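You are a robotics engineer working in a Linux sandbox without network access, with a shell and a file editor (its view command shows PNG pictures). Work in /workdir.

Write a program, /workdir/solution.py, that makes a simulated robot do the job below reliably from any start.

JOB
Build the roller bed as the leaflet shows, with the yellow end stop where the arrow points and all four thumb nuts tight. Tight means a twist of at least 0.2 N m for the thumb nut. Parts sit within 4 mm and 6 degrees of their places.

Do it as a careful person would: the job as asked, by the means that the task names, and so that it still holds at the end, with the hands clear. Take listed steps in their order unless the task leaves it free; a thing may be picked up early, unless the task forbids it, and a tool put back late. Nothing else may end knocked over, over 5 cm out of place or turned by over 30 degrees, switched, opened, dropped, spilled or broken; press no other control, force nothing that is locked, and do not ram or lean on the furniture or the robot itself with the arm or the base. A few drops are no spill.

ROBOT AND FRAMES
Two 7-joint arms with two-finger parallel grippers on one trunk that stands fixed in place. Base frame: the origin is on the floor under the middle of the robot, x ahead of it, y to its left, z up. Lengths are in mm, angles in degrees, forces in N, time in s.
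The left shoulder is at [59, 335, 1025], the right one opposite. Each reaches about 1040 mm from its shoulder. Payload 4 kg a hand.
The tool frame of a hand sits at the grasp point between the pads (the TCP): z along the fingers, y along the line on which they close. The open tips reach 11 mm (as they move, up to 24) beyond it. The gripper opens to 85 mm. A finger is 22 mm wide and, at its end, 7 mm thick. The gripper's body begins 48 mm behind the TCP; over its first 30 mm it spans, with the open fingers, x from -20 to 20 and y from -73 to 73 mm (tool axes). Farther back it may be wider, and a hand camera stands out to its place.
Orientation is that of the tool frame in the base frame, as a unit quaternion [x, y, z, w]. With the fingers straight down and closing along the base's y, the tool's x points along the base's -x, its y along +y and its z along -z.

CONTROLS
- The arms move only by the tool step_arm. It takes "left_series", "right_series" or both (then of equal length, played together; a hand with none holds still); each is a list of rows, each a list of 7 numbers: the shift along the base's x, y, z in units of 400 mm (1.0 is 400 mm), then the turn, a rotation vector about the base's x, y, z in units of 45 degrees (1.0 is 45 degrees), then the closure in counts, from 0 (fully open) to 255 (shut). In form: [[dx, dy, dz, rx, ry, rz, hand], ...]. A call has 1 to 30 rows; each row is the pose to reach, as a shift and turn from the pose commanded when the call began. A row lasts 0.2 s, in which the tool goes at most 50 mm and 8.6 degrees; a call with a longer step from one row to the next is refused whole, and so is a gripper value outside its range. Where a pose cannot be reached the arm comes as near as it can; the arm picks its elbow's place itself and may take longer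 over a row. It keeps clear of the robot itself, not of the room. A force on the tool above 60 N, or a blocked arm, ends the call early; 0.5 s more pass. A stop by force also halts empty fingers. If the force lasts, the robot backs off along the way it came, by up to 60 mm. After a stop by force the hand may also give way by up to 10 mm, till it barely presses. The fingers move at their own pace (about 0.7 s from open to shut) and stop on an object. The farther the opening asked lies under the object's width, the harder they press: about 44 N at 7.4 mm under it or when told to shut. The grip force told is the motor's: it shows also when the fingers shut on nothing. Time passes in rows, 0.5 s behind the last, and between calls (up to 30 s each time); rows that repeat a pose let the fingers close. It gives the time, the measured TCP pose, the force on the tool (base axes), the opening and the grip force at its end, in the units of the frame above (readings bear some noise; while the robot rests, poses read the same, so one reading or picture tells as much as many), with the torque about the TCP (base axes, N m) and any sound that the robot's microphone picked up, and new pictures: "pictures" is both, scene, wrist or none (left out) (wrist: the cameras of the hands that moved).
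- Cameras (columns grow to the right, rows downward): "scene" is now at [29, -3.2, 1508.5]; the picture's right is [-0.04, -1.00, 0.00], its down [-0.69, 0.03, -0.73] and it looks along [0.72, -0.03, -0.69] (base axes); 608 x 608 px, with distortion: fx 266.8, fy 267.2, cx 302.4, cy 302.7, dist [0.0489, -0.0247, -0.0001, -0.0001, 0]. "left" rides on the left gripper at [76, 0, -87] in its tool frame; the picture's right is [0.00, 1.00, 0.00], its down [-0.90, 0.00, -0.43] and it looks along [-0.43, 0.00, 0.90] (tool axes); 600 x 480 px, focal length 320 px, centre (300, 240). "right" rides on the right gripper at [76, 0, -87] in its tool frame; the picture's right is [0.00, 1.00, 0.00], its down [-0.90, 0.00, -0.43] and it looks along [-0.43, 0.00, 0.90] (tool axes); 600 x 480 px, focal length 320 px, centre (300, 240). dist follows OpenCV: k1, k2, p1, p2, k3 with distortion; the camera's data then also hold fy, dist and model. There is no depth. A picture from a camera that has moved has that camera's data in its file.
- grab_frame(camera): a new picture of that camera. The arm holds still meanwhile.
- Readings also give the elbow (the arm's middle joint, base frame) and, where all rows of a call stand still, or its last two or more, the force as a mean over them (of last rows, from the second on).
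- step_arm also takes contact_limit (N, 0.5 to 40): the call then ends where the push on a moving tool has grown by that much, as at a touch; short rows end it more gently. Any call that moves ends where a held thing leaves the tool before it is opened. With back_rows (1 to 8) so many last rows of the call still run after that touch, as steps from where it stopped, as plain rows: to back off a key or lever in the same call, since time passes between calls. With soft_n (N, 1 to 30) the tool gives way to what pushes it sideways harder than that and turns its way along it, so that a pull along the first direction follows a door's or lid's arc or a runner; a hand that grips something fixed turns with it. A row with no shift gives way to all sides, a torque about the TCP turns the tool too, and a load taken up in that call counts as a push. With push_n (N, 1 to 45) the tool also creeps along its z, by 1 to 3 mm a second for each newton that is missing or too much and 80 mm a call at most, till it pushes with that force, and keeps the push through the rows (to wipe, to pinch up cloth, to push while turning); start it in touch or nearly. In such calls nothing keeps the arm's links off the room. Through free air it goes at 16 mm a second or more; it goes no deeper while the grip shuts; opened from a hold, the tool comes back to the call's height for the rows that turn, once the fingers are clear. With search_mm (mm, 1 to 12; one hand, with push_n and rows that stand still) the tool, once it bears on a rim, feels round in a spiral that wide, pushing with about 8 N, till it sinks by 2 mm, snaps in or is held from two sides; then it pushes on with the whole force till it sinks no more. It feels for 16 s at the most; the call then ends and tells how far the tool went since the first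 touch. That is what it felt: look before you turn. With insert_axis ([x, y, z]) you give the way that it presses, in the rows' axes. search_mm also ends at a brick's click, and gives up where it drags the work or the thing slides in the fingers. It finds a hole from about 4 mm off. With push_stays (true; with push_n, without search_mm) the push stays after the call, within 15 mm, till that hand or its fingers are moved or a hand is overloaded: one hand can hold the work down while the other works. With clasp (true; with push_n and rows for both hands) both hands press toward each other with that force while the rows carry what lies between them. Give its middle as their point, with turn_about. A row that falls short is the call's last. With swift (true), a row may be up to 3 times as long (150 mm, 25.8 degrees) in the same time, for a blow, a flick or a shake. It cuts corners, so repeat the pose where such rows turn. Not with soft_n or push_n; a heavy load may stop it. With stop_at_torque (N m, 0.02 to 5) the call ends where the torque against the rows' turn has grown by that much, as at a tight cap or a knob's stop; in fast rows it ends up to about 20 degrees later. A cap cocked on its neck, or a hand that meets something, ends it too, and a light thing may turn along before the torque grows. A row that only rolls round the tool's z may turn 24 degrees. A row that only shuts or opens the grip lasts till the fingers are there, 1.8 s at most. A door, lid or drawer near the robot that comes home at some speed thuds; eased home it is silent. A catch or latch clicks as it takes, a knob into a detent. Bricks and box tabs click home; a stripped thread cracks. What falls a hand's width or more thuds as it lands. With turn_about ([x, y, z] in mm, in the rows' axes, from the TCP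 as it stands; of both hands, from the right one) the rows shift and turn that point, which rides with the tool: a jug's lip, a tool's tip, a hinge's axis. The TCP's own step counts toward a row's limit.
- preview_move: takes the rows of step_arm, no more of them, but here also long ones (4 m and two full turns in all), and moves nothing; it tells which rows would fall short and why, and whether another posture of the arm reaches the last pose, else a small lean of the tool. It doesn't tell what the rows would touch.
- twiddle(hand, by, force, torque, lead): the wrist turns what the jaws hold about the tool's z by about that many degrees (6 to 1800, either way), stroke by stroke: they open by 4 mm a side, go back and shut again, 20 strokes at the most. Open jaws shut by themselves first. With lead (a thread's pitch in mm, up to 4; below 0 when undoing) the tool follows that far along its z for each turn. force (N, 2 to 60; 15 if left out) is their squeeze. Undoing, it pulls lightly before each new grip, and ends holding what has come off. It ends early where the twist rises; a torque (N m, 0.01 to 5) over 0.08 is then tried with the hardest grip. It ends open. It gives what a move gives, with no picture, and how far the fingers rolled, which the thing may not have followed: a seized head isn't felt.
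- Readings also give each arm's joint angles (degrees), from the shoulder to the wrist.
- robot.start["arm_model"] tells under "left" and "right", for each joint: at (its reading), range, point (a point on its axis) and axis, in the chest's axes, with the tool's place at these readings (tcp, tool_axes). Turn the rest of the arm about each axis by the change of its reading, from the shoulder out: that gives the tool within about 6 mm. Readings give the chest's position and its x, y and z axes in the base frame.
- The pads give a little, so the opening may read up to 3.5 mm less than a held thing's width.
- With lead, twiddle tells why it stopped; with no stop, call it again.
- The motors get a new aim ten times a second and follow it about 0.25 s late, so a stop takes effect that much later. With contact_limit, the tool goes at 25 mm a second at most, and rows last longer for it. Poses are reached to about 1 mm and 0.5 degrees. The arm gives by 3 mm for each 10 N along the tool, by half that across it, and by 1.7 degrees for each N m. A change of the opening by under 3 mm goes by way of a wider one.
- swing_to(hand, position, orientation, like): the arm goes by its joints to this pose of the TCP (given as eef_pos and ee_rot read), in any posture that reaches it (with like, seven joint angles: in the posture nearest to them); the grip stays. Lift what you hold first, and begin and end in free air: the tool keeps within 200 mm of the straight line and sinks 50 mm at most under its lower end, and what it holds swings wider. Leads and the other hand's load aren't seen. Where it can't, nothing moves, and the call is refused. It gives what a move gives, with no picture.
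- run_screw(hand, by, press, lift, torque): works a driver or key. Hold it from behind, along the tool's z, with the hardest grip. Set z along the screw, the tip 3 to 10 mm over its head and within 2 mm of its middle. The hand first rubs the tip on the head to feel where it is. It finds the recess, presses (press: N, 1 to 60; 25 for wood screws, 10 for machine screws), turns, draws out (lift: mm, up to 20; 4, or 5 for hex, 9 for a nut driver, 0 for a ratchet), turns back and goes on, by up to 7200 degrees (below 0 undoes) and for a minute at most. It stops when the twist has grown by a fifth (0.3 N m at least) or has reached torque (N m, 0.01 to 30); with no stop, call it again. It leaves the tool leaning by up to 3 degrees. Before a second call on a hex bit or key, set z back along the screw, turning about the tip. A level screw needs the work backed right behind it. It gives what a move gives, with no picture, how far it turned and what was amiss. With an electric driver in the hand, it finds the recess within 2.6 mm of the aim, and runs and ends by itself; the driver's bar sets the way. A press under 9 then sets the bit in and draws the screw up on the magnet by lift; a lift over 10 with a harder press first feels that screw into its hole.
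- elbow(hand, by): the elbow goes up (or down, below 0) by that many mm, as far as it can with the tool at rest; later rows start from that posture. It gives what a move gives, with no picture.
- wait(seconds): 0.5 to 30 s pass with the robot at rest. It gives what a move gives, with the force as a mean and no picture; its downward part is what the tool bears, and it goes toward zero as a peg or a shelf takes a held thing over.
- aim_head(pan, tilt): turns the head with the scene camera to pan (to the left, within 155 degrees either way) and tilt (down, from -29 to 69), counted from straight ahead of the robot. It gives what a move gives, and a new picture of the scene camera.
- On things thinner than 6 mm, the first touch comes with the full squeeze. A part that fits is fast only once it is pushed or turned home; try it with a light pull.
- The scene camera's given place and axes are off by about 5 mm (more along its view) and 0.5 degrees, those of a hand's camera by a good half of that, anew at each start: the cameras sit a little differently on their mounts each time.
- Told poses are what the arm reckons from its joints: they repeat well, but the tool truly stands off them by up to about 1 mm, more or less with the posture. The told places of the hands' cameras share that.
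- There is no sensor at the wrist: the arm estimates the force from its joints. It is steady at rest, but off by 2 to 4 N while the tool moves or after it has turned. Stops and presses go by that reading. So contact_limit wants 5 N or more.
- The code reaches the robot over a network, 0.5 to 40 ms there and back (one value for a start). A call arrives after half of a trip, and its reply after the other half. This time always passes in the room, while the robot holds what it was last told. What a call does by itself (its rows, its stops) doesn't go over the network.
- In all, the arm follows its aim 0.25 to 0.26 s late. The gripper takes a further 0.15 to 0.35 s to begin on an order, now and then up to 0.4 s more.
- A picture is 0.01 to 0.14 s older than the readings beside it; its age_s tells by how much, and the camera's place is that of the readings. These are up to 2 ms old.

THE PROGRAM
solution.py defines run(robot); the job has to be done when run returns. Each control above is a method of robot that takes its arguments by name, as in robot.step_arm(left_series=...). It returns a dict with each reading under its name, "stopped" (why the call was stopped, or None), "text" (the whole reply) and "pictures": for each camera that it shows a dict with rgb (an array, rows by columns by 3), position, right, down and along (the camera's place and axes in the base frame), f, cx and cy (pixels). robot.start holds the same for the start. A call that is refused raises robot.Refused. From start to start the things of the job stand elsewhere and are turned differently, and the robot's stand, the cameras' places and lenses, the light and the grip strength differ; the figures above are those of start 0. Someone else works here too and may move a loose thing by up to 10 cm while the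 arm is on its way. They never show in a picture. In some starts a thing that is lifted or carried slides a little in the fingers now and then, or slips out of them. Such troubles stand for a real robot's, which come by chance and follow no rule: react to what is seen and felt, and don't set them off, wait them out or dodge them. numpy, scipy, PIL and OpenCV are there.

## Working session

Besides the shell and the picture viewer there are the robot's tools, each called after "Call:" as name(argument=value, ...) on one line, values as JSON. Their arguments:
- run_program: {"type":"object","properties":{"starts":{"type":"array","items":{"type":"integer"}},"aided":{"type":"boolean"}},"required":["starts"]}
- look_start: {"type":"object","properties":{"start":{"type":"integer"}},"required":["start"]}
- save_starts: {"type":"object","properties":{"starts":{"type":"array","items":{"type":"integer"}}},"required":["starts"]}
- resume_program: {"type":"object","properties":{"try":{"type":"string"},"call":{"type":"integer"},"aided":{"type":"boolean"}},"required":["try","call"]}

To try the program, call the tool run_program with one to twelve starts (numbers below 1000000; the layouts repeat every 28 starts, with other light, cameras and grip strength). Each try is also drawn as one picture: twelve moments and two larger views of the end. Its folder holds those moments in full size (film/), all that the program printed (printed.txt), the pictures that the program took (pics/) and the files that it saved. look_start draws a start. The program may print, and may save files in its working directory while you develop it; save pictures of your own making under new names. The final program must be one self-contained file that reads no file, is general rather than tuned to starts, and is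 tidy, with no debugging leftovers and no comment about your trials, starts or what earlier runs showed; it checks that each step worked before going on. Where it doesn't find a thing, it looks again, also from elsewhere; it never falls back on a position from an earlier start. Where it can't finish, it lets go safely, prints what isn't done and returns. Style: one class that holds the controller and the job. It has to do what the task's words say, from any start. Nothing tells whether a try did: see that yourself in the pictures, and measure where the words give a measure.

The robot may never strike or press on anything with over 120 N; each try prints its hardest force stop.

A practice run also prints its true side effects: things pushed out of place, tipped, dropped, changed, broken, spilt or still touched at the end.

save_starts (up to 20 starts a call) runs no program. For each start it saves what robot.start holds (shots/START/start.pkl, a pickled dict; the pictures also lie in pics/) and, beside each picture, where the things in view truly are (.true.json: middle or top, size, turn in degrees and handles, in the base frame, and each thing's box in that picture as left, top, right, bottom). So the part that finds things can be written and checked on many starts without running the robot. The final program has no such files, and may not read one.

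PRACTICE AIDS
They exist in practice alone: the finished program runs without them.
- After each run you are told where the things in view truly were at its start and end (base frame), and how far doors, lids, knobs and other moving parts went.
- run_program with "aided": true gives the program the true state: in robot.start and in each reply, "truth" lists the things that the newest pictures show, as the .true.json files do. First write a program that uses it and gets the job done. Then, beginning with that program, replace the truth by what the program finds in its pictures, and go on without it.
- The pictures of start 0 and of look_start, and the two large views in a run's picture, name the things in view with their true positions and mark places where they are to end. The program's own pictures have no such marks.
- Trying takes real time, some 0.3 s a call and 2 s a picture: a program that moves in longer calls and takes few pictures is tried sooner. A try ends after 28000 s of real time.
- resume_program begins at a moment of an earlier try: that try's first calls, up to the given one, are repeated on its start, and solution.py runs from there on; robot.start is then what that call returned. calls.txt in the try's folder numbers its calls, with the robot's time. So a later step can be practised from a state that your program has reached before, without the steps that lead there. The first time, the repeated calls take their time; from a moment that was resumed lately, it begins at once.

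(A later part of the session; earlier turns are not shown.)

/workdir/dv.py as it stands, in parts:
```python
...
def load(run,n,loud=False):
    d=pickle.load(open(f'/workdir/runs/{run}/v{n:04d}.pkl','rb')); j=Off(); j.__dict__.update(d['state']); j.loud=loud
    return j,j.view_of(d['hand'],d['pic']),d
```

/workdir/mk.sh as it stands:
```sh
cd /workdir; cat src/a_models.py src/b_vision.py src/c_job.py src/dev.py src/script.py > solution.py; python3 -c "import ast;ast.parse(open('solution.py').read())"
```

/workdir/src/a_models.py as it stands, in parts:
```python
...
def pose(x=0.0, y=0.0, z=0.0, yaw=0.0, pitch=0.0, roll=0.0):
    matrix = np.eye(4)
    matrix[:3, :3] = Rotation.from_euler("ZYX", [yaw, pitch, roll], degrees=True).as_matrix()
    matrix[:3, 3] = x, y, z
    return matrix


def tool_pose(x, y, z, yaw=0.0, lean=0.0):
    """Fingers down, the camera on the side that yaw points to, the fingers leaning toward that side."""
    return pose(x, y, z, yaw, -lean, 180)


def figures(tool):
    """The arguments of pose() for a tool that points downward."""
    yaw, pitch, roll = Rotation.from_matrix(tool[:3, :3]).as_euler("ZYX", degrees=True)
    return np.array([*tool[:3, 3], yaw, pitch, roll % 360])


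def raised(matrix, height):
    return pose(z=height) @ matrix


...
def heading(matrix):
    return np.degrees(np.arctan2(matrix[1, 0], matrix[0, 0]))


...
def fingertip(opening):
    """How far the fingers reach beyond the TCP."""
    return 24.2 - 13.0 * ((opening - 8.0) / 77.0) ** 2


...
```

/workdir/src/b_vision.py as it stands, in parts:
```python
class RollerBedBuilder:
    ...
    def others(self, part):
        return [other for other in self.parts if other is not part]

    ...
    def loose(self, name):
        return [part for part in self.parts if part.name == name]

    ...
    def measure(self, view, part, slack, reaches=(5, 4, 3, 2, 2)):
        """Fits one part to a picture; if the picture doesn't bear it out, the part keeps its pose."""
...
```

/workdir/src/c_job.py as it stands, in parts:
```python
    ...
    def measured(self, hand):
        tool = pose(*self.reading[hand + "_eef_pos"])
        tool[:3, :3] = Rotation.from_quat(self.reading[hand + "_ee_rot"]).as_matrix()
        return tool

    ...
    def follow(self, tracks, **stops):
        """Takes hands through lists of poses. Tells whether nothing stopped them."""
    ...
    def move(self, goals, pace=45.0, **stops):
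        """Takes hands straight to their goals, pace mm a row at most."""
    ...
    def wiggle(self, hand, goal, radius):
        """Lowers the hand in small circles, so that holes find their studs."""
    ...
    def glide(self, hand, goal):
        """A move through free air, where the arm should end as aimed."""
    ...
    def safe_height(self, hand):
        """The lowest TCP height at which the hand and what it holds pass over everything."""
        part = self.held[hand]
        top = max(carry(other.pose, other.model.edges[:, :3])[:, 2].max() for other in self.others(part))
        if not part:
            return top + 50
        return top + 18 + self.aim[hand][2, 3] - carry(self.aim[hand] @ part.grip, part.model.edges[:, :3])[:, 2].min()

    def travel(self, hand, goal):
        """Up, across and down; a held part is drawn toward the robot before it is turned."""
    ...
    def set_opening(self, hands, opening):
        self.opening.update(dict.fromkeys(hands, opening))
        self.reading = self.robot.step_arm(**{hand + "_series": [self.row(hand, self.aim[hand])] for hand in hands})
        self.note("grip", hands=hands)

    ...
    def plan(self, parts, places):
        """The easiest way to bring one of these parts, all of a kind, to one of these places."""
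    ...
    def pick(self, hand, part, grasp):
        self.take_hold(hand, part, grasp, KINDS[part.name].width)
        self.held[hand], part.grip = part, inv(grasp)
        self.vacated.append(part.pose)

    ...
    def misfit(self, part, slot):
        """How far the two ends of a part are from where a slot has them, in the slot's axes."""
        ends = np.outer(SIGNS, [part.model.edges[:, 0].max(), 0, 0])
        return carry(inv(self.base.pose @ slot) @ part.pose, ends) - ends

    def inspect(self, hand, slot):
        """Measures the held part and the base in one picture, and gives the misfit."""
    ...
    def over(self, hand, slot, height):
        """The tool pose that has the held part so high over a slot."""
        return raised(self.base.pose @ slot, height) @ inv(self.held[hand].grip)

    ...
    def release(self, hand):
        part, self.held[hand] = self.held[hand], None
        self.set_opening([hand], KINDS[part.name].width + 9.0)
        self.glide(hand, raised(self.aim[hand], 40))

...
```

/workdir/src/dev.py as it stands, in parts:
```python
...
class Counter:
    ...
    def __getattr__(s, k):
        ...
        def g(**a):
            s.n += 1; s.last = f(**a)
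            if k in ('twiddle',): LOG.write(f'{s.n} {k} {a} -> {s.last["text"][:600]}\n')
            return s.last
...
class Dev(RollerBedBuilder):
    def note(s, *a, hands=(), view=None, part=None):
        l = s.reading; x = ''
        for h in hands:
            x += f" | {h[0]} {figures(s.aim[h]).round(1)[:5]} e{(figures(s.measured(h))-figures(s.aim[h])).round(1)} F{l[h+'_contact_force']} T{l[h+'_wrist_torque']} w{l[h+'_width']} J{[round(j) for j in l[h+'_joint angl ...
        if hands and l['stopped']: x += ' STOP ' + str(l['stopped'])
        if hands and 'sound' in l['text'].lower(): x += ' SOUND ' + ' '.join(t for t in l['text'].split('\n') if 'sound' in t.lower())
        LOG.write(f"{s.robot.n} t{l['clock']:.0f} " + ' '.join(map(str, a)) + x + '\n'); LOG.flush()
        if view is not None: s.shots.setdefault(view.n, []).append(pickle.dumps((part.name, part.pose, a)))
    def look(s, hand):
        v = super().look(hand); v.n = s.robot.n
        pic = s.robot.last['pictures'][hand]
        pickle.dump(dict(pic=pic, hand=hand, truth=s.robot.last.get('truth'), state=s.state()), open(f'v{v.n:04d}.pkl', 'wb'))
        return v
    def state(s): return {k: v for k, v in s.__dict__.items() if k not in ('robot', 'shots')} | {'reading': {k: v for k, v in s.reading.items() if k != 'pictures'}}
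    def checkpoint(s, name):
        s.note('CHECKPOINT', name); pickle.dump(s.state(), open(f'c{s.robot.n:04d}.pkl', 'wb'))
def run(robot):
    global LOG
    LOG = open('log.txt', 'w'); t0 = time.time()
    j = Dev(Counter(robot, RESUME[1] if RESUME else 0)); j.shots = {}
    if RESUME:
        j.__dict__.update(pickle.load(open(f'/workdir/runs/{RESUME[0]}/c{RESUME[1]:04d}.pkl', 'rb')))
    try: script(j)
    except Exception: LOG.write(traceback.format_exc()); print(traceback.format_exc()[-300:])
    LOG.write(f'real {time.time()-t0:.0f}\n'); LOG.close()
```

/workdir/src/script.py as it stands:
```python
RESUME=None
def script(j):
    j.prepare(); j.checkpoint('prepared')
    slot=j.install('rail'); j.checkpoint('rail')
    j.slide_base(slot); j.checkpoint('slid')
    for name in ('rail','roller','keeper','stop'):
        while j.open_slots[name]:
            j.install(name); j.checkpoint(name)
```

View /workdir/runs/012_start18/film.png

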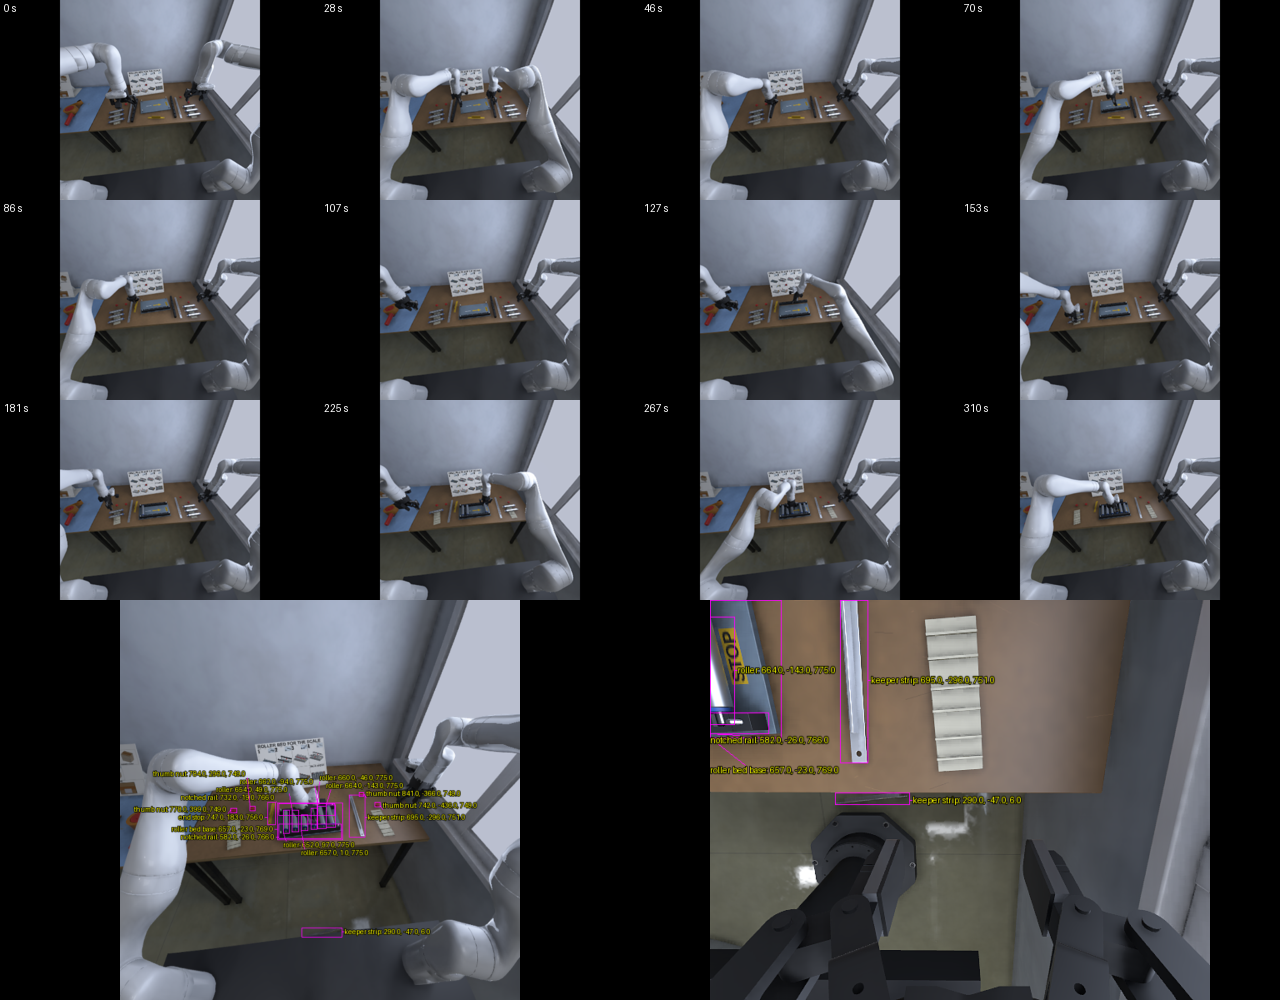

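```bash
cd /workdir && python3 - <<'EOF'
s=open('src/dev.py').read()
s=s.replace("""    j = Dev(Counter(robot, RESUME[1] if RESUME else 0)); j.shots = {}
    if RESUME:
        j.__dict__.update(pickle.load(open(f'/workdir/runs/{RESUME[0]}/c{RESUME[1]:04d}.pkl', 'rb')))
""","""    j = Dev(Counter(robot)); j.shots = {}; j.run_name = None
    for name, call in RESUME:
        state = pickle.load(open(f'/workdir/runs/{name}/c{call:04d}.pkl', 'rb'))
        if abs(state['reading']['clock'] - robot.start['clock']) < 3 and norm(np.subtract(state['reading']['left_eef_pos'], robot.start.get('left_eef_pos', state['reading']['left_eef_pos']))) < 2:
            j.__dict__.update(state); j.robot.n = call; j.run_name = name
""")
s=s.replace("    def checkpoint(s","""    def truth(s, name, near):
        t = [t for t in s.robot.last.get('truth', []) if name in t['name']]
        if t:
            t = min(t, key=lambda t: norm(np.array(t['centre']) - near[:3, 3])); s.note('TRUTH', t['centre'], t['yaw'], t['tilt'], t['foot_top_z'])
    def checkpoint(s""")
open('src/dev.py','w').write(s)
open('src/script.py','w').write('''RESUME=[('012_start18',210),('012_start28',270)]
def script(j):
    if j.run_name=='012_start18':
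        slots=j.open_slots['keeper']
        job=j.plan(j.loose('keeper'),[j.base.pose@s for s in slots]); slot=inv(j.base.pose)@job.goal; h=job.hand; part=job.part
        j.pick(h,part,job.grasp)
        goal=j.over(h,slot,22); level=j.safe_height(h); start=j.aim[h]
        j.glide(h,raised(start,level-start[2,3])); j.look(h); j.truth('keeper',part.pose)
        j.glide(h,pose(goal[0,3]-start[0,3])@j.aim[h]); j.look(h); j.truth('keeper',part.pose)
        a=figures(j.aim[h]); b=figures(raised(goal,level-goal[2,3]))
        for k in range(1,7):
            try: j.glide(h,pose(*a+(b-a)*k/6))
            finally: j.look(h); j.truth('keeper',part.pose)
        return
    for _ in range(2):
        slots=j.open_slots['nut']
        job=j.plan(j.loose('nut'),[j.base.pose@s for s in slots]); slot=inv(j.base.pose)@job.goal; h=job.hand; part=job.part
        j.pick(h,part,job.grasp)
        j.travel(h,j.over(h,slot,6)); j.inspect(h,slot); j.truth('nut',part.pose); j.note('stud',job.goal[:3,3].round(1))
        j.glide(h,j.over(h,slot,3)); j.inspect(h,slot); j.checkpoint('hover')
        j.move({h:j.over(h,slot,-7)},1.5,contact_limit=10); j.inspect(h,slot); j.truth('nut',part.pose)
        j.release(h); v=j.look(h); j.truth('nut',part.pose); j.measure(v,part,np.array([3,3,5,3,3,.1])); j.note('nut',j.misfit(part,slot).round(2).ravel())
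        j.checkpoint('released')
        upright=tool_pose(*part.pose[:2,3],part.pose[2,3]+8+fingertip(26),0)
        j.opening[h]=38; j.glide(h,raised(upright,30)); j.move({h:upright},4,contact_limit=14)
        for k in range(4):
            j.reading=j.robot.twiddle(hand=h,by=1800,force=15,torque=0.3,lead=1); j.aim[h]=j.measured(h); j.opening[h]=j.reading[h+'_width']; j.note('tw',hands=[h])
            j.look(h); j.truth('nut',part.pose)
            if j.reading['stopped']: break
        j.glide(h,raised(j.aim[h],60)); j.look(h); j.truth('nut',part.pose)
        del slots[job.index]; j.parts=j.others(part); j.checkpoint('nut')
''')
EOF
sh mk.sh
```

```text
(no output)
```

Call:
resume_program(try="012_start28", call=270, aided=true)

```text
start 28: the program ran to its end; ended at 634 s after 51 calls; force stops 0; side effects: none; picture: runs/013_start28/film.png
truly, at the start (base frame, mm): roller bed base middle [684.0, -26.0, 769.0], turned -91.0 degrees; notched rail middle [688.0, 181.0, 754.0], turned -2.0 degrees; keeper strip middle [682.0, 251.0, 751.0], turned -1.0 degrees; notched rail middle [701.0, -227.0, 754.0], turned -3.0 degrees; keeper strip middle [773.0, -280.0, 751.0], turned 1.0 degrees; roller middle [547.0, 381.0, 759.0], turned -91.0 degrees; roller middle [607.0, 381.0, 759.0], turned -91.0 degrees; roller middle [667.0, 380.0, 759.0], turned -91.0 degrees; roller middle [568.0, -440.0, 759.0], turned -74.0 degrees; roller middle [626.0, -423.0, 759.0], turned -74.0 degrees; roller middle [683.0, -407.0, 759.0], turned -74.0 degrees; end stop middle [546.0, 15.0, 756.0], turned -96.0 degrees; thumb nut middle [821.0, 299.0, 749.0], turned 4.0 degrees; thumb nut middle [826.0, -367.0, 749.0], turned -19.0 degrees; thumb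 nut middle [769.0, -368.0, 749.0], turned 12.0 degrees; roller rest middle [607.0, 381.0, 745.0], turned -91.0 degrees
truly, at the end (base frame, mm): roller bed base middle [656.0, -23.0, 769.0], turned -92.0 degrees; notched rail middle [580.0, -21.0, 766.0], turned -92.0 degrees; keeper strip middle [582.0, -22.0, 791.0], turned -92.0 degrees; notched rail middle [731.0, -25.0, 766.0], turned 88.0 degrees; keeper strip middle [731.0, -26.0, 791.0], turned 88.0 degrees; roller middle [660.0, 97.0, 775.0], turned -2.0 degrees; roller middle [659.0, 48.0, 775.0], turned -2.0 degrees; roller middle [656.0, 0.0, 775.0], turned -2.0 degrees; roller middle [653.0, -143.0, 775.0], turned 178.0 degrees; roller middle [655.0, -95.0, 775.0], turned 178.0 degrees; roller middle [656.0, -47.0, 775.0], turned 178.0 degrees; end stop middle [653.0, -168.0, 800.0], turned -2.0 degrees; thumb nut middle [821.0, 299.0, 749.0], turned 4.0 degrees; thumb nut middle [585.0, 124.0, 793.0], turned -1.0 degrees; thumb nut middle [826.0, -367.0, 749.0], turned -19.0 degrees; thumb nut middle [598.0, -152.0, 799.0], turned -96.0 degrees
```

Call:
resume_program(try="012_start18", call=210, aided=true)

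```text
start 18: the program ran to its end; ended at 311 s after 19 calls; force stops 0; side effects: bed keeper on the floor; picture: runs/014_start18/film.png
truly, at the start (base frame, mm): roller bed base middle [735.0, -36.0, 769.0], turned -85.0 degrees; notched rail middle [696.0, 188.0, 754.0], turned -5.0 degrees; keeper strip middle [700.0, 237.0, 751.0], turned 0.0 degrees; notched rail middle [704.0, -238.0, 754.0], turned -2.0 degrees; keeper strip middle [695.0, -296.0, 751.0], turned -2.0 degrees; roller middle [564.0, 348.0, 759.0], turned -77.0 degrees; roller middle [623.0, 362.0, 759.0], turned -77.0 degrees; roller middle [681.0, 376.0, 759.0], turned -77.0 degrees; roller middle [558.0, -426.0, 759.0], turned -86.0 degrees; roller middle [618.0, -421.0, 759.0], turned -86.0 degrees; roller middle [678.0, -417.0, 759.0], turned -86.0 degrees; end stop middle [567.0, -36.0, 756.0], turned -96.0 degrees; thumb nut middle [784.0, 296.0, 749.0], turned -22.0 degrees; thumb nut middle [841.0, -366.0, 749.0], turned 13.0 degrees; thumb nut middle [742.0, -436.0, 749.0], turned -20.0 degrees; roller rest middle [618.0, -421.0, 745.0], turned -86.0 degrees
truly, at the end (base frame, mm): roller bed base middle [657.0, -23.0, 769.0], turned -87.0 degrees; notched rail middle [582.0, -26.0, 766.0], turned -87.0 degrees; keeper strip middle [365.0, 53.0, 581.0], turned -71.0 degrees; notched rail middle [732.0, -19.0, 766.0], turned 93.0 degrees; keeper strip middle [695.0, -296.0, 751.0], turned -2.0 degrees; roller middle [652.0, 97.0, 775.0], turned 3.0 degrees; roller middle [654.0, 49.0, 775.0], turned 3.0 degrees; roller middle [657.0, 1.0, 775.0], turned 3.0 degrees; roller middle [664.0, -143.0, 775.0], turned -177.0 degrees; roller middle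 [662.0, -94.0, 775.0], turned -177.0 degrees; roller middle [660.0, -46.0, 775.0], turned -177.0 degrees; end stop middle [747.0, 183.0, 756.0], turned -5.0 degrees; thumb nut middle [784.0, 296.0, 749.0], turned -22.0 degrees; thumb nut middle [778.0, 399.0, 749.0], turned 17.0 degrees; thumb nut middle [841.0, -366.0, 749.0], turned 13.0 degrees; thumb nut middle [742.0, -436.0, 749.0], turned -20.0 degrees
     **stops)
                       ^^^^^^^^
  File "solution.py", line 532, in follow
    self.check_hold()
    ~~~~~~~~~~~~~~~^^
  File "solution.py", line 541, in check_hold
    raise RuntimeError(f"the {part.name} slipped out of the fingers")
RuntimeError: the keeper slipped out of the fingers
```

```bash
cd /workdir; W=150 ./lg 014_start18 218 240 'TRUTH|move'; echo; W=170 ./lg 013_start28 277 330 | grep -v -e 'measure base' -e twiddle; grep -A12 'twiddle' runs/013_start28/log.txt | grep -i -E 'twiddle|roll|stop|twist|sound' | cut -c1-420
```

```text
218 t305 move | l [719.5 235.8 838.1 0. -20. ] e[0.6 0.5 -0.3 0.2 0.2 -0. ] F[-0.6, 0.0, -2.3] w4.0
219 t305 TRUTH [700.0, 237.0, 816.0] 0.0 0 [805.0, 827.0]
220 t306 move | l [583.9 235.8 838.1 0. -20. ] e[0.2 0.1 0.1 0.2 0.2 -0. ] F[-0.1, -0.6, -0.9] w4.0
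221 t306 TRUTH [564.0, 237.0, 817.0] 0.0 0 [805.0, 828.0]
222 t308 move | l [583.9 188.7 838.1 -14.5 -20. ] e[0.5 0.3 0.1 0.1 0.1 -0.1] F[-2.5, -0.7, -0.2] w4.0
223 t308 TRUTH [565.0, 195.0, 816.0] -14.0 0 [805.0, 828.0]
224 t309 move | l [583.9 141.5 838.1 -29. -20. ] e[0.4 0.2 0.6 0. -0.1 -0. ] F[-1.4, 0.5, 0.4] w4.0
225 t309 TRUTH [567.0, 152.0, 817.0] -29.0 0 [805.0, 828.0]
226 t310 move | l [583.9 94.4 838.1 -43.5 -20. ] e[0.5 0.2 -0.1 0.3 -0.2 0.1] F[-1.1, 0.8, -0.8] w4.0
227 t310 TRUTH [570.0, 109.0, 816.0] -43.0 0 [804.0, 828.0]
228 t311 move | l [583.9 47.3 838.1 -58. -20. ] e[0.7 -0. 0.5 -0.1 0.3 0. ] F[-1.1, -0.1, 0.9] w0.0
229 t311 TRUTH [379.0, 53.0, 614.0] -70.0 58 [521.0, 707.0]

277 t394 move | l [747.7 376.2 860.2 -3.2 -10. ] e[0.2 -0.2 0.5 0.2 0. 0. ] F[1.5, 0.4, 0.0] w25.6
278 t397 move | l [582.4 124.1 860.2 -1.7 -10. ] e[-0.4 -0.4 0.6 -0.1 0. 0.1] F[1.8, 1.0, 0.5] w25.6
279 t398 move | l [582.4 124.1 832.2 -1.7 -10. ] e[0.1 -0.1 0. -0.1 0. -0.1] F[0.9, -0.6, -0.2] w25.6
280 t398 measure nut 0.92 [0.2 0.26 0.94 0.02 -0.29 -0. ]
280 t398 misfit [0.34 -1.43 7.26 0.34 -1.2 7.14] [0.9, -0.6, -0.2]
280 t398 TRUTH [585.0, 124.0, 809.0] 17.0 0 [800.0, 818.0]
280 t398 stud [585.1 124. 793.1]
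281 t399 move | l [581.7 123.9 827.9 -1.3 -10. ] e[-0.1 0.1 -0. 0.1 0. 0.3] F[0.5, -1.3, 0.5] w25.6
282 t399 measure nut 0.95 [-0.07 0. -0.03 0.03 0.27 0. ]
282 t399 misfit [0.42 -0.59 2.66 0.42 -0.57 2.64] [0.5, -1.3, 0.5]
282 t399 CHECKPOINT hover
283 t401 move | l [581.3 123.7 818. -1.3 -10.1] e[0.5 -0.1 4.8 0. -0. 0. ] F[-2.8, 2.2, 8.5] w25.2
284 t401 measure nut 0.94 [0.05 -0.11 -0.19 0.05 -0.12 0. ]
284 t401 misfit [0.02 -0.88 -2.98 0.02 -0.92 -3.07] [-2.8, 2.2, 8.5]
284 t401 TRUTH [585.0, 124.0, 799.0] 19.0 0 [790.0, 808.0]
285 t403 grip | l [581.3 123.7 818. -1.3 -10.1] e[0.5 -0.1 4.7 0. 0.1 0. ] F[-0.4, 0.7, -0.2] w35.2
286 t404 move | l [581.3 123.7 858. -1.3 -10.1] e[0.5 0.1 0.8 0. -0. 0. ] F[0.7, 0.8, -0.7] w35.2
287 t404 TRUTH [585.0, 124.0, 799.0] 19.0 0 [790.0, 808.0]
287 t404 measure nut 0.95 [-0.08 0.52 0.2 0.4 0.31 -0. ]
287 t404 nut [-0.06 -0.36 -2.85 -0.06 -0.4 -2.8 ]
287 t404 CHECKPOINT released
288 t405 move | l [584.6 123.9 851.7 0. 0. ] e[-0.4 -0.2 0.1 -0.1 -0. -0.1] F[-0.1, 1.7, 0.1] w38.0
289 t407 move | l [584.6 123.9 821.7 0. 0. ] e[-0.1 0.1 -0.1 -0.1 -0. -0.1] F[-1.1, 0.3, -0.6] w38.0
290 t472 tw | l [584.6 123.5 819.4 149.9 0.2] e[0. 0. 0. 0. 0. 0.] F[4.3, -4.5, 4.7] w38.0
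291 t472 TRUTH [585.0, 124.0, 796.0] 172.0 0 [787.0, 805.0]
292 t540 tw | l [584.9 124. 819.4 150.2 0.5] e[0. 0. 0. 0. 0. 0.] F[4.4, -4.6, 3.7] w38.0
293 t540 TRUTH [585.0, 124.0, 794.0] 172.0 0 [785.0, 803.0]
294 t602 tw | l [584.5 123.8 822.2 -157.9 -0.5] e[0. 0. 0. 0. 0. 0.] F[3.2, -3.0, 2.1] w58.0 STOP the twist at the wrist rose to the torque asked for
295 t602 TRUTH [585.0, 124.0, 793.0] -1.0 0 [784.0, 802.0]
296 t604 move | l [584.5 123.8 882.2 -157.9 -0.5] e[0.6 0.2 0.2 0. 0. 0. ] F[2.9, -3.9, 2.3] w58.0
297 t604 TRUTH [585.0, 124.0, 793.0] -1.0 0 [784.0, 802.0]
297 t604 CHECKPOINT nut
297 t604 plan nut right 16 [768. -369. 773. 13. -10. 180.] [574. -166. 830. -1. -10. 180.]
298 t609 move | l [520. 430. 1000. 0. -10.] e[0.5 0.2 0.4 0.1 0.1 -0. ] F[0.7, -0.9, -0.4] w58.0
299 t611 move | r [767.8 -368.9 903. 13.4 -10. ] e[0.4 0.4 -0.8 -0. 0.1 -0.1] F[0.3, -0.6, 0.5] w60.1
300 t611 measure nut 0.83 [-0.55 -0.02 0.02 0. 0. 0. ]
301 t613 move | r [767.4 -369.3 808.1 13.4 -10. ] e[0.6 0.2 -0.6 -0. 0.2 -0.1] F[0.4, -0.6, 0.7] w42.0
302 t613 measure nut 0.93 [0.22 0.32 -0.05 0. 0. 0. ]
303 t615 move | r [767.4 -368.9 773. 13.4 -10. ] e[-0.1 0.2 -0.7 -0. 0.1 -0.1] F[-1.0, 0.3, 1.2] w42.0
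304 t616 grip | r [767.4 -368.9 773. 13.4 -10. ] e[0.1 0.3 0.1 -0. 0.1 -0.1] F[-0.1, -1.4, -1.4] w26.8
305 t618 move | r [767.4 -368.9 860.1 13.4 -10. ] e[0.5 -0.3 0.6 -0. 0.1 -0.1] F[-1.0, -0.8, -0.2] w26.8
306 t620 move | r [574.3 -165.9 860.1 -1.4 -10. ] e[0.1 0.3 -0.3 0.1 0. -0.2] F[0.4, -1.1, -1.0] w26.8
307 t621 move | r [574.3 -165.9 836.1 -1.4 -10. ] e[0.2 0.5 -0.5 0.2 0. -0.2] F[-0.9, -0.4, -0.3] w26.8
308 t621 measure nut 0.92 [-0.68 0.3 0.65 -0.02 0.21 0. ]
308 t621 misfit [-1.01 1.23 6.62 -1.01 1.28 6.78] [-0.9, -0.4, -0.3]
308 t621 TRUTH [576.0, -166.0, 812.0] -3.0 1 [803.0, 821.0]
308 t621 stud [577. -166. 797.1]
309 t622 move | r [576.1 -166.9 832.1 -1.3 -10.2] e[1. 0.1 0. -0.1 0.1 0.1] F[-0.2, -1.4, 0.6] w26.8
310 t622 measure nut 0.92 [-0.02 -0.01 0.07 -0.01 0.18 -0. ]
310 t622 misfit [0.54 -0.82 3.2 0.54 -0.75 3.29] [-0.2, -1.4, 0.6]
310 t622 CHECKPOINT hover
311 t624 move | r [576.4 -167. 822. -1.3 -10.3] e[0.8 0.3 8.2 -0.1 0.2 -0. ] F[0.3, -0.4, -1.0] w26.8 STOP row 7 (right hand): the force on the tool changed by as much as
312 t624 measure nut 0.92 [-0.03 -0.01 -0.06 -0.01 0.02 0. ]
312 t624 misfit [0.53 -0.81 1.14 0.53 -0.77 1.25] [0.3, -0.4, -1.0]
312 t624 TRUTH [579.0, -167.0, 806.0] -3.0 0 [797.0, 815.0]
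313 t625 grip | r [577.2 -166.7 830.2 -1.4 -10.1] e[-0.1 0. -0.1 0. 0.1 -0. ] F[0.3, -0.4, -1.6] w34.8
314 t626 move | r [577.2 -166.7 870.2 -1.4 -10.1] e[0.1 -0.4 -0.2 0.1 -0.2 0.1] F[1.4, 1.3, 0.5] w34.8
315 t626 TRUTH [592.0, -168.0, 800.0] -117.0 90 [783.0, 818.0]
315 t626 measure nut 0.08 [0.14 1. 0.16 0.75 -0.39 0. ]
315 t626 nut [0.53 -0.81 1.14 0.53 -0.77 1.25]
315 t626 CHECKPOINT released
316 t627 move | r [579.4 -167.4 859.5 0. 0. ] e[-0.6 0.3 -0.4 0.3 -0.1 0.1] F[1.5, -0.6, -1.3] w37.6
317 t630 move | r [579.4 -167.4 829.5 0. 0. ] e[-0.3 -0. -0.2 0.3 -0.1 0.1] F[-2.0, -1.5, 0.8] w37.6
318 t632 tw | r [579.1 -167.4 829.4 0.3 -0.1] e[0. 0. 0. 0. 0. 0.] F[-0.7, 1.1, 1.6] w0.0 STOP the jaws are shut, and hold nothing
319 t632 TRUTH [598.0, -152.0, 799.0] -96.0 86 [780.0, 819.0]
320 t634 move | r [579.1 -167.4 889.4 0.3 -0.1] e[0. -0.3 0.3 -0.1 0. 0. ] F[-1.0, 0.3, 0.7] w0.0
321 t634 TRUTH [598.0, -152.0, 799.0] -96.0 86 [780.0, 819.0]
321 t634 CHECKPOINT nut
290 twiddle {'hand': 'left', 'by': 1800, 'force': 15, 'torque': 0.3, 'lead': 1} -> clock: 472.2
292 twiddle {'hand': 'left', 'by': 1800, 'force': 15, 'torque': 0.3, 'lead': 1} -> clock: 539.6
294 twiddle {'hand': 'left', 'by': 1800, 'force': 15, 'torque': 0.3, 'lead': 1} -> clock: 602.3
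318 twiddle {'hand': 'right', 'by': 1800, 'force': 15, 'torque': 0.3, 'lead': 1} -> clock: 632.4
```

```bash
cd /workdir && grep -A22 '^290 twiddle' runs/013_start28/log.txt | cut -c1-300 | head -24; tail -n 1 runs/013_start28/log.txt;  tail -n 1 runs/014_start18/log.txt; python3 - <<'EOF'
import pickle,cv2,numpy as np
ims=[pickle.load(open(f'/workdir/runs/{r}/v{n:04d}.pkl','rb'))['pic']['rgb'][:,:,::-1] for r,n in (('014_start18',225),('014_start18',227),('014_start18',229),('013_start28',284),('013_start28',291),('013_start28',315))]
cv2.imwrite('/workdir/pics/m.png',np.vstack([np.hstack(ims[:3]),np.hstack(ims[3:])]))
EOF
```

```text
290 twiddle {'hand': 'left', 'by': 1800, 'force': 15, 'torque': 0.3, 'lead': 1} -> clock: 472.2
left_eef_pos: [584.6, 123.5, 819.4]
left_ee_rot: [0.26, 0.966, 0.004, 0.003]
left_contact_force: [4.3, -4.5, 4.7]
left_mean force: [4.08, -4.63, 4.7]
left_wrist_torque: [0.3, 0.2, 0.18]
left_width: 38.0
left_grasp_force: 0.0
left_joint angles: [-1.2, 56.0, -46.2, 77.6, 42.4, 63.9, 159.2]
left_elbow: [405.9, 344.0, 1263.9]
right_eef_pos: [520.4, -429.9, 1000.0]
right_ee_rot: [0.996, 0.001, 0.088, 0.002]
right_contact_force: [1.2, -2.4, 1.8]
right_mean force: [1.11, -1.95, 1.62]
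right_wrist_torque: [0.45, 0.27, 0.02]
right_width: 60.1
right_grasp_force: 0.1
right_joint angles: [-22.
290 t472 tw | l [584.6 123.5 819.4 149.9   0.2] e[0. 0. 0. 0. 0. 0.] F[4.3, -4.5, 4.7] T[0.3, 0.2, 0.18] w38.0 J[-1, 56, -46, 78, 42, 64, 159]
291 t472 TRUTH [585.0, 124.0, 796.0] 172.0 0 [787.0, 805.0]
292 twiddle {'hand': 'left', 'by': 1800, 'force': 15, 'torque': 0.3, 'lead': 1} -> clock: 539.6
left_eef_pos: [584.9, 124.0, 819.4]
left_ee_rot: [0.257, 0.966, -0.001, 0.004]
real 539
real 29
```

View /workdir/pics/m.png

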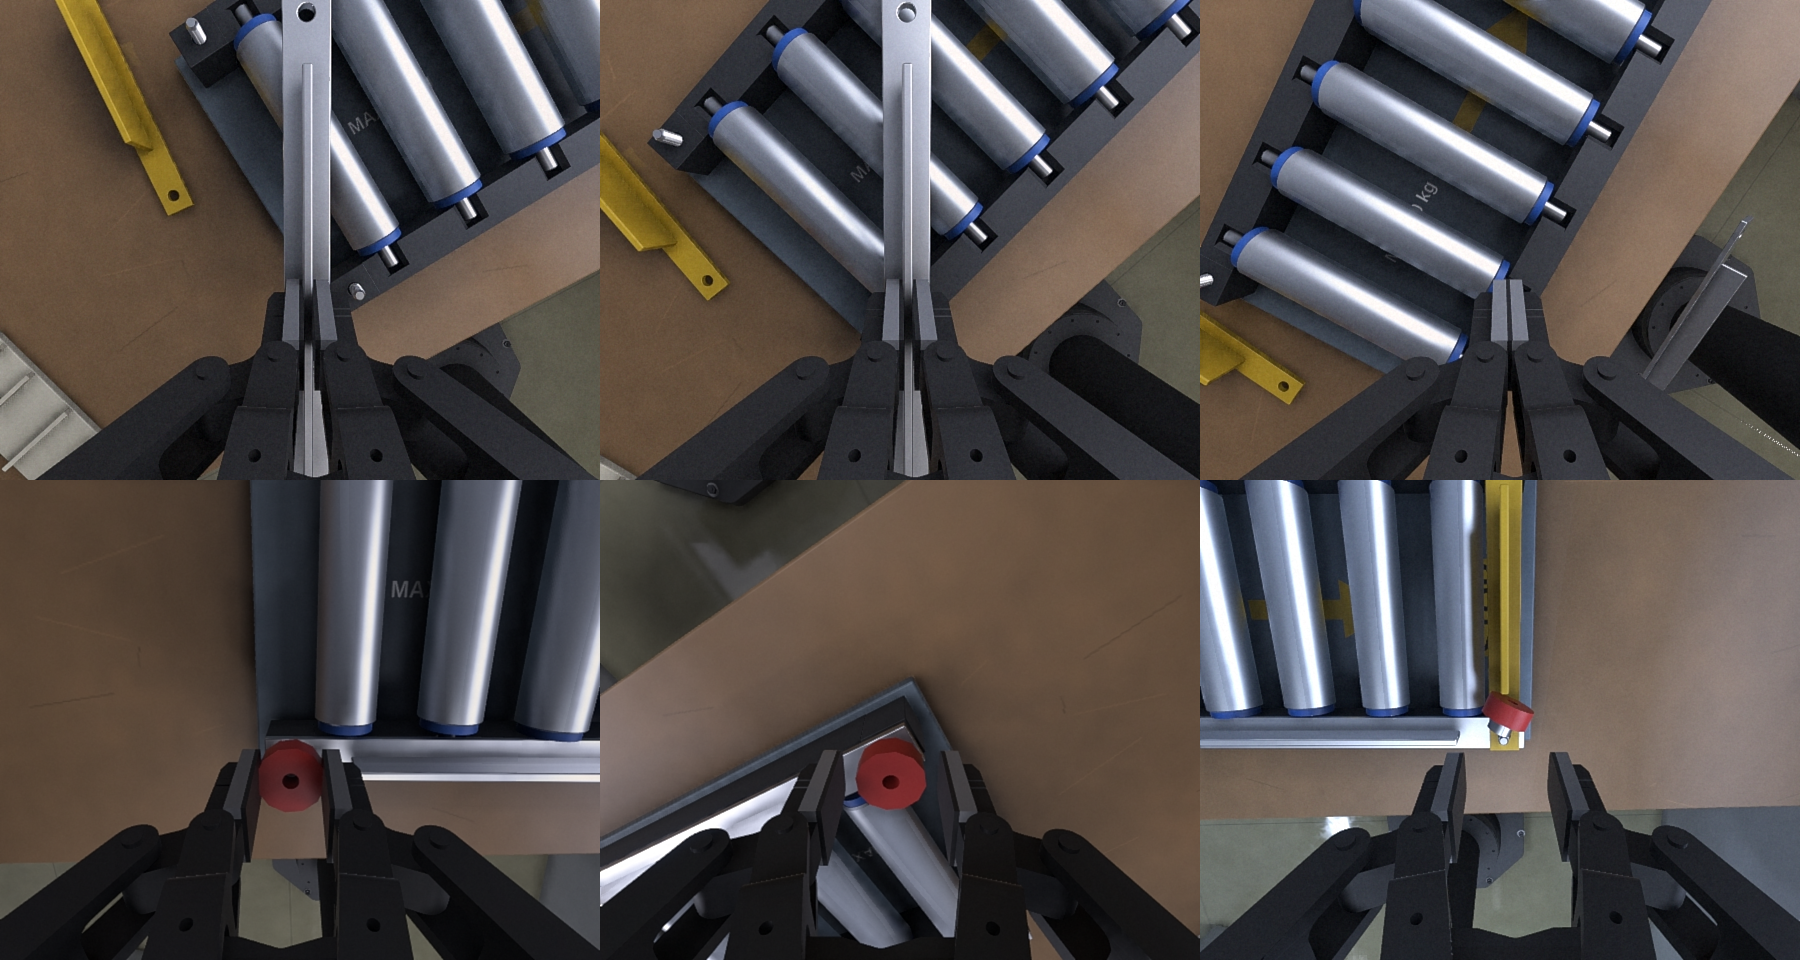

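```bash
cd /workdir && python3 - <<'EOF'
s=open('src/dev.py').read()
s=s.replace("""{s.last["text"][:600]}""","""{[l for l in s.last["text"].split(chr(10)) if not l.startswith(("left_","right_","chest","head"))]} {[q for q in s.last if not q.startswith(("left_","right_"))]}""")
open('src/dev.py','w').write(s)
open('src/script.py','w').write('''RESUME=[('012_start18',210),('012_start28',270)]
def script(j):
    slots=j.open_slots['nut']
    job=j.plan([p for p in j.loose('nut') if p.pose[1,3]<0],[j.base.pose@s for s in slots]); slot=inv(j.base.pose)@job.goal; h=job.hand; part=job.part
    j.pick(h,part,job.grasp)
    j.travel(h,j.over(h,slot,6)); j.inspect(h,slot); j.truth('nut',part.pose); j.note('stud',job.goal[:3,3].round(1))
    for dx,dy in ((0,0),(1.5,0),(0,-1.5),(-1.5,1)):
        s2=pose(dx,dy)@slot
        j.glide(h,j.over(h,s2,2)); j.inspect(h,slot)
        j.wiggle(h,j.over(h,s2,-4),1.3); j.inspect(h,slot); j.truth('nut',part.pose)
    j.glide(h,j.over(h,slot,2)); j.wiggle(h,j.over(h,slot,-4),1.3); j.inspect(h,slot)
    j.release(h); v=j.look(h); j.truth('nut',part.pose); j.measure(v,part,np.array([3,3,5,3,3,.1])); j.note('nut',j.misfit(part,slot).round(2).ravel())
    j.checkpoint('released')
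    upright=tool_pose(*part.pose[:2,3],part.pose[2,3]+8+fingertip(26),0)
    j.opening[h]=36; j.glide(h,raised(upright,30)); j.move({h:upright},4,contact_limit=14)
    def state():
        v=j.look(h); j.truth('nut',part.pose); j.measure(v,part,np.array([3,3,5,1,1,.1])); j.note('nut',j.misfit(part,slot).round(2).ravel())
    j.reading=j.robot.twiddle(hand=h,by=360,force=15,torque=0.3,lead=1); j.aim[h]=j.measured(h); j.opening[h]=j.reading[h+'_width']; j.note('tw',hands=[h]); state()
    def roll(to,dz):
        a=figures(j.aim[h]); n=int(abs(to-a[3])/23)+1
        for k0 in range(0,n,6):
            ks=list(range(k0+1,min(k0+6,n)+1))
            j.follow({h:[tool_pose(*part.pose[:2,3],a[2]+dz*k/n,a[3]+(to-a[3])*k/n) for k in ks]})
    for _ in range(3):
        j.set_opening([h],34); roll(120,0); j.set_opening([h],22); roll(-120,-240/360*.5); state()
''')
EOF
sh mk.sh
```

```text
(no output)
```

Call:
resume_program(try="012_start28", call=270, aided=true)

```text
start 28: the program ran to its end; ended at 506 s after 59 calls; force stops 0; side effects: bed nut is still touched; picture: runs/015_start28/film.png
truly, at the start (base frame, mm): roller bed base middle [684.0, -26.0, 769.0], turned -91.0 degrees; notched rail middle [688.0, 181.0, 754.0], turned -2.0 degrees; keeper strip middle [682.0, 251.0, 751.0], turned -1.0 degrees; notched rail middle [701.0, -227.0, 754.0], turned -3.0 degrees; keeper strip middle [773.0, -280.0, 751.0], turned 1.0 degrees; roller middle [547.0, 381.0, 759.0], turned -91.0 degrees; roller middle [607.0, 381.0, 759.0], turned -91.0 degrees; roller middle [667.0, 380.0, 759.0], turned -91.0 degrees; roller middle [568.0, -440.0, 759.0], turned -74.0 degrees; roller middle [626.0, -423.0, 759.0], turned -74.0 degrees;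 roller middle [683.0, -407.0, 759.0], turned -74.0 degrees; end stop middle [546.0, 15.0, 756.0], turned -96.0 degrees; thumb nut middle [821.0, 299.0, 749.0], turned 4.0 degrees; thumb nut middle [826.0, -367.0, 749.0], turned -19.0 degrees; thumb nut middle [769.0, -368.0, 749.0], turned 12.0 degrees; roller rest middle [607.0, 381.0, 745.0], turned -91.0 degrees
truly, at the end (base frame, mm): roller bed base middle [655.0, -23.0, 769.0], turned -92.0 degrees; notched rail middle [580.0, -20.0, 766.0], turned -92.0 degrees; keeper strip middle [580.0, -21.0, 791.0], turned -92.0 degrees; notched rail middle [731.0, -26.0, 766.0], turned 88.0 degrees; keeper strip middle [730.0, -26.0, 791.0], turned 88.0 degrees; roller middle [660.0, 97.0, 775.0], turned -2.0 degrees; roller middle [659.0, 48.0, 775.0], turned -2.0 degrees; roller middle [654.0, 1.0, 775.0], turned -2.0 degrees; roller middle [653.0, -143.0, 775.0], turned 178.0 degrees; roller middle [654.0, -95.0, 775.0], turned 178.0 degrees; roller middle [656.0, -47.0, 775.0], turned 178.0 degrees; end stop middle [652.0, -169.0, 800.0], turned -2.0 degrees; thumb nut middle [821.0, 299.0, 749.0], turned 4.0 degrees; thumb nut middle [750.0, 376.0, 749.0], turned 15.0 degrees; thumb nut middle [826.0, -367.0, 749.0], turned -19.0 degrees; thumb nut middle [576.0, -166.0, 800.0], turned 7.0 degrees
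```

```bash
cd /workdir; W=140 ./lg 015_start28 280 340 'TRUTH|misfit| nut \[|tw |grip'; grep twiddle runs/015_start28/log.txt | cut -c1-900; tail -n 1 runs/015_start28/log.txt; W=150 ./lg 015_start28 320 329 move
```

```text
281 t401 misfit [-0.51 0.07 5.85 -0.51 0.2 6.18] [1.0, -0.3, 1.4]
281 t401 TRUTH [576.0, -166.0, 812.0] -3.0 1 [803.0, 821.0]
283 t402 misfit [0.51 -0.71 2.42 0.51 -0.55 2.36] [0.8, -1.2, 0.2]
285 t405 misfit [0.53 -0.74 -2.75 0.53 -0.82 -2.73] [0.3, -0.8, 1.0]
285 t405 TRUTH [577.0, -166.0, 803.0] -2.0 0 [794.0, 812.0]
287 t406 misfit [-0.49 -1.5 2.23 -0.49 -1.56 2.33] [1.1, -1.3, -1.3]
289 t410 misfit [1.21 -2.57 0.62 1.21 -2.66 0.48] [-0.2, -1.9, 7.8]
289 t410 TRUTH [578.0, -168.0, 806.0] -2.0 0 [797.0, 815.0]
291 t411 misfit [-0.97 0.11 1.7 -0.97 -0. 1.74] [0.4, 0.8, -1.0]
293 t414 misfit [0.51 -0.83 -2.82 0.51 -0.96 -2.72] [3.3, -1.9, 2.5]
293 t414 TRUTH [577.0, -166.0, 803.0] -2.0 0 [794.0, 812.0]
295 t415 misfit [2.19 0.49 2.06 2.19 0.55 2.24] [2.0, -0.5, -0.2]
297 t419 misfit [0.65 -1.05 -2.64 0.65 -0.91 -2.57] [-3.2, -4.5, 3.9]
297 t419 TRUTH [577.0, -166.0, 803.0] -3.0 0 [794.0, 812.0]
300 t423 misfit [0.73 -1.11 -2.59 0.73 -1.04 -2.67] [-0.7, 0.1, 1.6]
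301 t424 grip | r [573.8 -166.1 825.7 -1.7 -10.6] e[0.1 0.4 -0. -0.2 -0.2 -0. ] F[0.0, -1.1, -1.6] w34.8
303 t425 TRUTH [576.0, -166.0, 803.0] -3.0 0 [794.0, 812.0]
303 t425 nut [0.47 -0.58 -3.66 0.47 -0.52 -3.45]
306 t470 tw | r [577.1 -165.3 824.3 -179.4 -0.1] e[0. 0. 0. 0. 0. 0.] F[-1.0, 0.9, -5.3] w85.2
307 t470 TRUTH [576.0, -166.0, 802.0] -3.0 0 [793.0, 811.0]
307 t470 nut [0.19 -0.34 -3.71 0.19 -0.28 -3.65]
308 t471 grip | r [577.1 -165.3 824.3 -179.4 -0.1] e[0. -0.1 -0.1 0. 0. 0. ] F[-0.3, -1.7, -7.7] w34.1
312 t479 grip | r [576.1 -166.2 824.3 120. 0. ] e[-0. 1.1 0.2 0.2 -0. -0.3] F[1.1, 1.0, -2.2] w26.4
315 t483 TRUTH [576.0, -166.0, 801.0] 127.0 0 [792.0, 810.0]
315 t483 nut [0.34 -0.26 -4.86 0.34 -0.19 -4.85]
316 t485 grip | r [576.1 -166.2 824. -120. 0. ] e[0.7 1.4 0. -0.2 0.4 0.2] F[-0.7, -1.0, -4.2] w34.5
319 t491 grip | r [576.2 -166. 824. 120. 0. ] e[0.1 0.7 -0.3 -0.1 -0.3 0. ] F[3.2, 1.8, -3.9] w26.8
322 t495 TRUTH [576.0, -166.0, 801.0] -112.0 0 [792.0, 810.0]
322 t495 nut [0.64 -0.21 -5.63 0.64 -0.15 -5.69]
323 t496 grip | r [576.2 -166. 823.6 -120. 0. ] e[-0.8 0.2 -0.3 0. -0.1 0.1] F[-0.7, 0.9, -4.6] w33.5
326 t501 grip | r [576.5 -165.8 823.6 120. 0. ] e[-0.3 0.5 -0.5 -0.3 -0.3 0. ] F[5.1, 1.5, -4.5] w26.8
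329 t506 TRUTH [576.0, -166.0, 800.0] 7.0 0 [791.0, 809.0]
329 t506 nut [0.67 -0.43 -6.19 0.67 -0.37 -6.29]
306 twiddle {'hand': 'right', 'by': 360, 'force': 15, 'torque': 0.3, 'lead': 1} -> ['clock: 469.6', 'fingers rolled: 360.0', 'strokes: 3'] ['stopped', 'text', 'clock', 'chest position', 'chest axes', 'head pan, tilt', 'fingers rolled', 'strokes', 'truth', 'pictures']
real 243
320 t493 move | r [576.2 -166. 823.8 -10.9 0. ] e[0.8 0.2 -0.3 -0.1 -0.4 0.5] F[4.4, -2.9, -0.6] w26.8
321 t495 move | r [576.2 -166. 823.6 -120. 0. ] e[-0.2 0.1 -0.5 0.1 0.3 0.3] F[1.8, -0.3, -3.3] w26.8
324 t498 move | r [576.5 -165.8 823.6 10.9 0. ] e[-0.6 0.4 -0.3 0.1 -0.3 0.2] F[-0.5, -1.9, 0.6] w33.5
325 t500 move | r [576.5 -165.8 823.6 120. 0. ] e[-0.8 0.1 -0.3 0.3 -0.3 0.2] F[0.3, -0.9, -4.0] w33.5
327 t503 move | r [576.5 -165.8 823.5 -10.9 0. ] e[0.6 -0.1 -0.8 -0. -0.4 0.7] F[4.1, 0.3, -1.3] w26.8
328 t506 move | r [576.5 -165.8 823.3 -120. 0. ] e[-0.4 -0.1 -0.6 -0.2 0.1 0.2] F[3.3, -0.4, -4.3] w26.8
```

```bash
cd /workdir && cat > src/script.py <<'EOF'
RESUME=[('012_start18',210),('012_start28',270)]
def script(j):
    slots=j.open_slots['nut']
    job=j.plan([p for p in j.loose('nut') if p.pose[1,3]<0],[j.base.pose@s for s in slots]); slot=inv(j.base.pose)@job.goal; h=job.hand; part=job.part
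    j.pick(h,part,job.grasp)
    j.travel(h,j.over(h,slot,6)); j.inspect(h,slot); j.truth('nut',part.pose); j.note('stud',job.goal[:3,3].round(1))
    def text(): j.note('TEXT',[l for l in j.reading['text'].split('\n') if not l.startswith(('left_','right_','chest','head','clock'))])
    for dx,dy in ((1.5,0),(0,2.5),(0,0)):
        s2=pose(dx,dy)@slot
        j.glide(h,j.over(h,s2,2))
        j.follow({h:[j.aim[h]]*3},push_n=10,search_mm=4,insert_axis=[0,0,-1]); text(); j.aim[h]=j.measured(h)
        j.inspect(h,slot); j.truth('nut',part.pose)
    j.release(h); v=j.look(h); j.truth('nut',part.pose); j.measure(v,part,np.array([3,3,5,3,3,.1])); j.note('nut',j.misfit(part,slot).round(2).ravel())
    def at(yaw,dz=0): return tool_pose(*part.pose[:2,3],part.pose[2,3]+8+fingertip(26)+dz,yaw)
    j.opening[h]=34; j.glide(h,raised(at(84),30)); j.move({h:at(84)},4,contact_limit=14)
    def state():
        v=j.look(h); j.truth('nut',part.pose); j.measure(v,part,np.array([3,3,5,1,1,.1])); j.note('nut',j.misfit(part,slot).round(2).ravel())
    z=0
    for k in range(16):
        j.opening[h]=23.5
        ok=j.follow({h:[j.aim[h]]+[at(84-24*i,z-.467*i/7) for i in range(1,8)]},stop_at_torque=0.15); z-=.467
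        if not ok: text(); break
        j.opening[h]=34
        j.follow({h:[j.aim[h]]+[at(-84+24*i,z) for i in range(1,8)]})
    z=j.aim[h][2,3]-at(0)[2,3]
    j.set_opening([h],34); y=heading(j.aim[h]); j.move({h:at(60,z)}); zz=part.pose.copy(); state(); part.pose=zz; j.checkpoint('snug')
    j.set_opening([h],0)
    for k in range(1,25):
        j.follow({h:[at(60-4*k,z)]*2})
        if 'crack' in j.reading['text']: text(); break
        if k%6==0: j.look(h); j.truth('nut',part.pose)
EOF
sh mk.sh
```

```text
(no output)
```

Call:
resume_program(try="012_start28", call=270, aided=true)

```text
start 28: the program ran to its end; ended at 480 s after 60 calls; force stops 0; side effects: bed nut is still touched; picture: runs/016_start28/film.png
truly, at the start (base frame, mm): roller bed base middle [684.0, -26.0, 769.0], turned -91.0 degrees; notched rail middle [688.0, 181.0, 754.0], turned -2.0 degrees; keeper strip middle [682.0, 251.0, 751.0], turned -1.0 degrees; notched rail middle [701.0, -227.0, 754.0], turned -3.0 degrees; keeper strip middle [773.0, -280.0, 751.0], turned 1.0 degrees; roller middle [547.0, 381.0, 759.0], turned -91.0 degrees; roller middle [607.0, 381.0, 759.0], turned -91.0 degrees; roller middle [667.0, 380.0, 759.0], turned -91.0 degrees; roller middle [568.0, -440.0, 759.0], turned -74.0 degrees; roller middle [626.0, -423.0, 759.0], turned -74.0 degrees; roller middle [683.0, -407.0, 759.0], turned -74.0 degrees; end stop middle [546.0, 15.0, 756.0], turned -96.0 degrees; thumb nut middle [821.0, 299.0, 749.0], turned 4.0 degrees; thumb nut middle [826.0, -367.0, 749.0], turned -19.0 degrees; thumb nut middle [769.0, -368.0, 749.0], turned 12.0 degrees; roller rest middle [607.0, 381.0, 745.0], turned -91.0 degrees
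truly, at the end (base frame, mm): roller bed base middle [656.0, -23.0, 769.0], turned -92.0 degrees; notched rail middle [580.0, -21.0, 766.0], turned -92.0 degrees; keeper strip middle [580.0, -21.0, 791.0], turned -92.0 degrees; notched rail middle [731.0, -26.0, 766.0], turned 88.0 degrees; keeper strip middle [730.0, -26.0, 791.0], turned 88.0 degrees; roller middle [660.0, 97.0, 775.0], turned -2.0 degrees; roller middle [659.0, 48.0, 775.0], turned -2.0 degrees; roller middle [654.0, 1.0, 775.0], turned -2.0 degrees; roller middle [653.0, -143.0, 775.0], turned 178.0 degrees; roller middle [655.0, -95.0, 775.0], turned 178.0 degrees; roller middle [656.0, -47.0, 775.0], turned 178.0 degrees; end stop middle [652.0, -168.0, 800.0], turned -2.0 degrees; thumb nut middle [821.0, 299.0, 749.0], turned 4.0 degrees; thumb nut middle [750.0, 376.0, 749.0], turned 15.0 degrees; thumb nut middle [826.0, -367.0, 749.0], turned -19.0 degrees; thumb nut middle [577.0, -166.0, 802.0], turned 30.0 degrees
```

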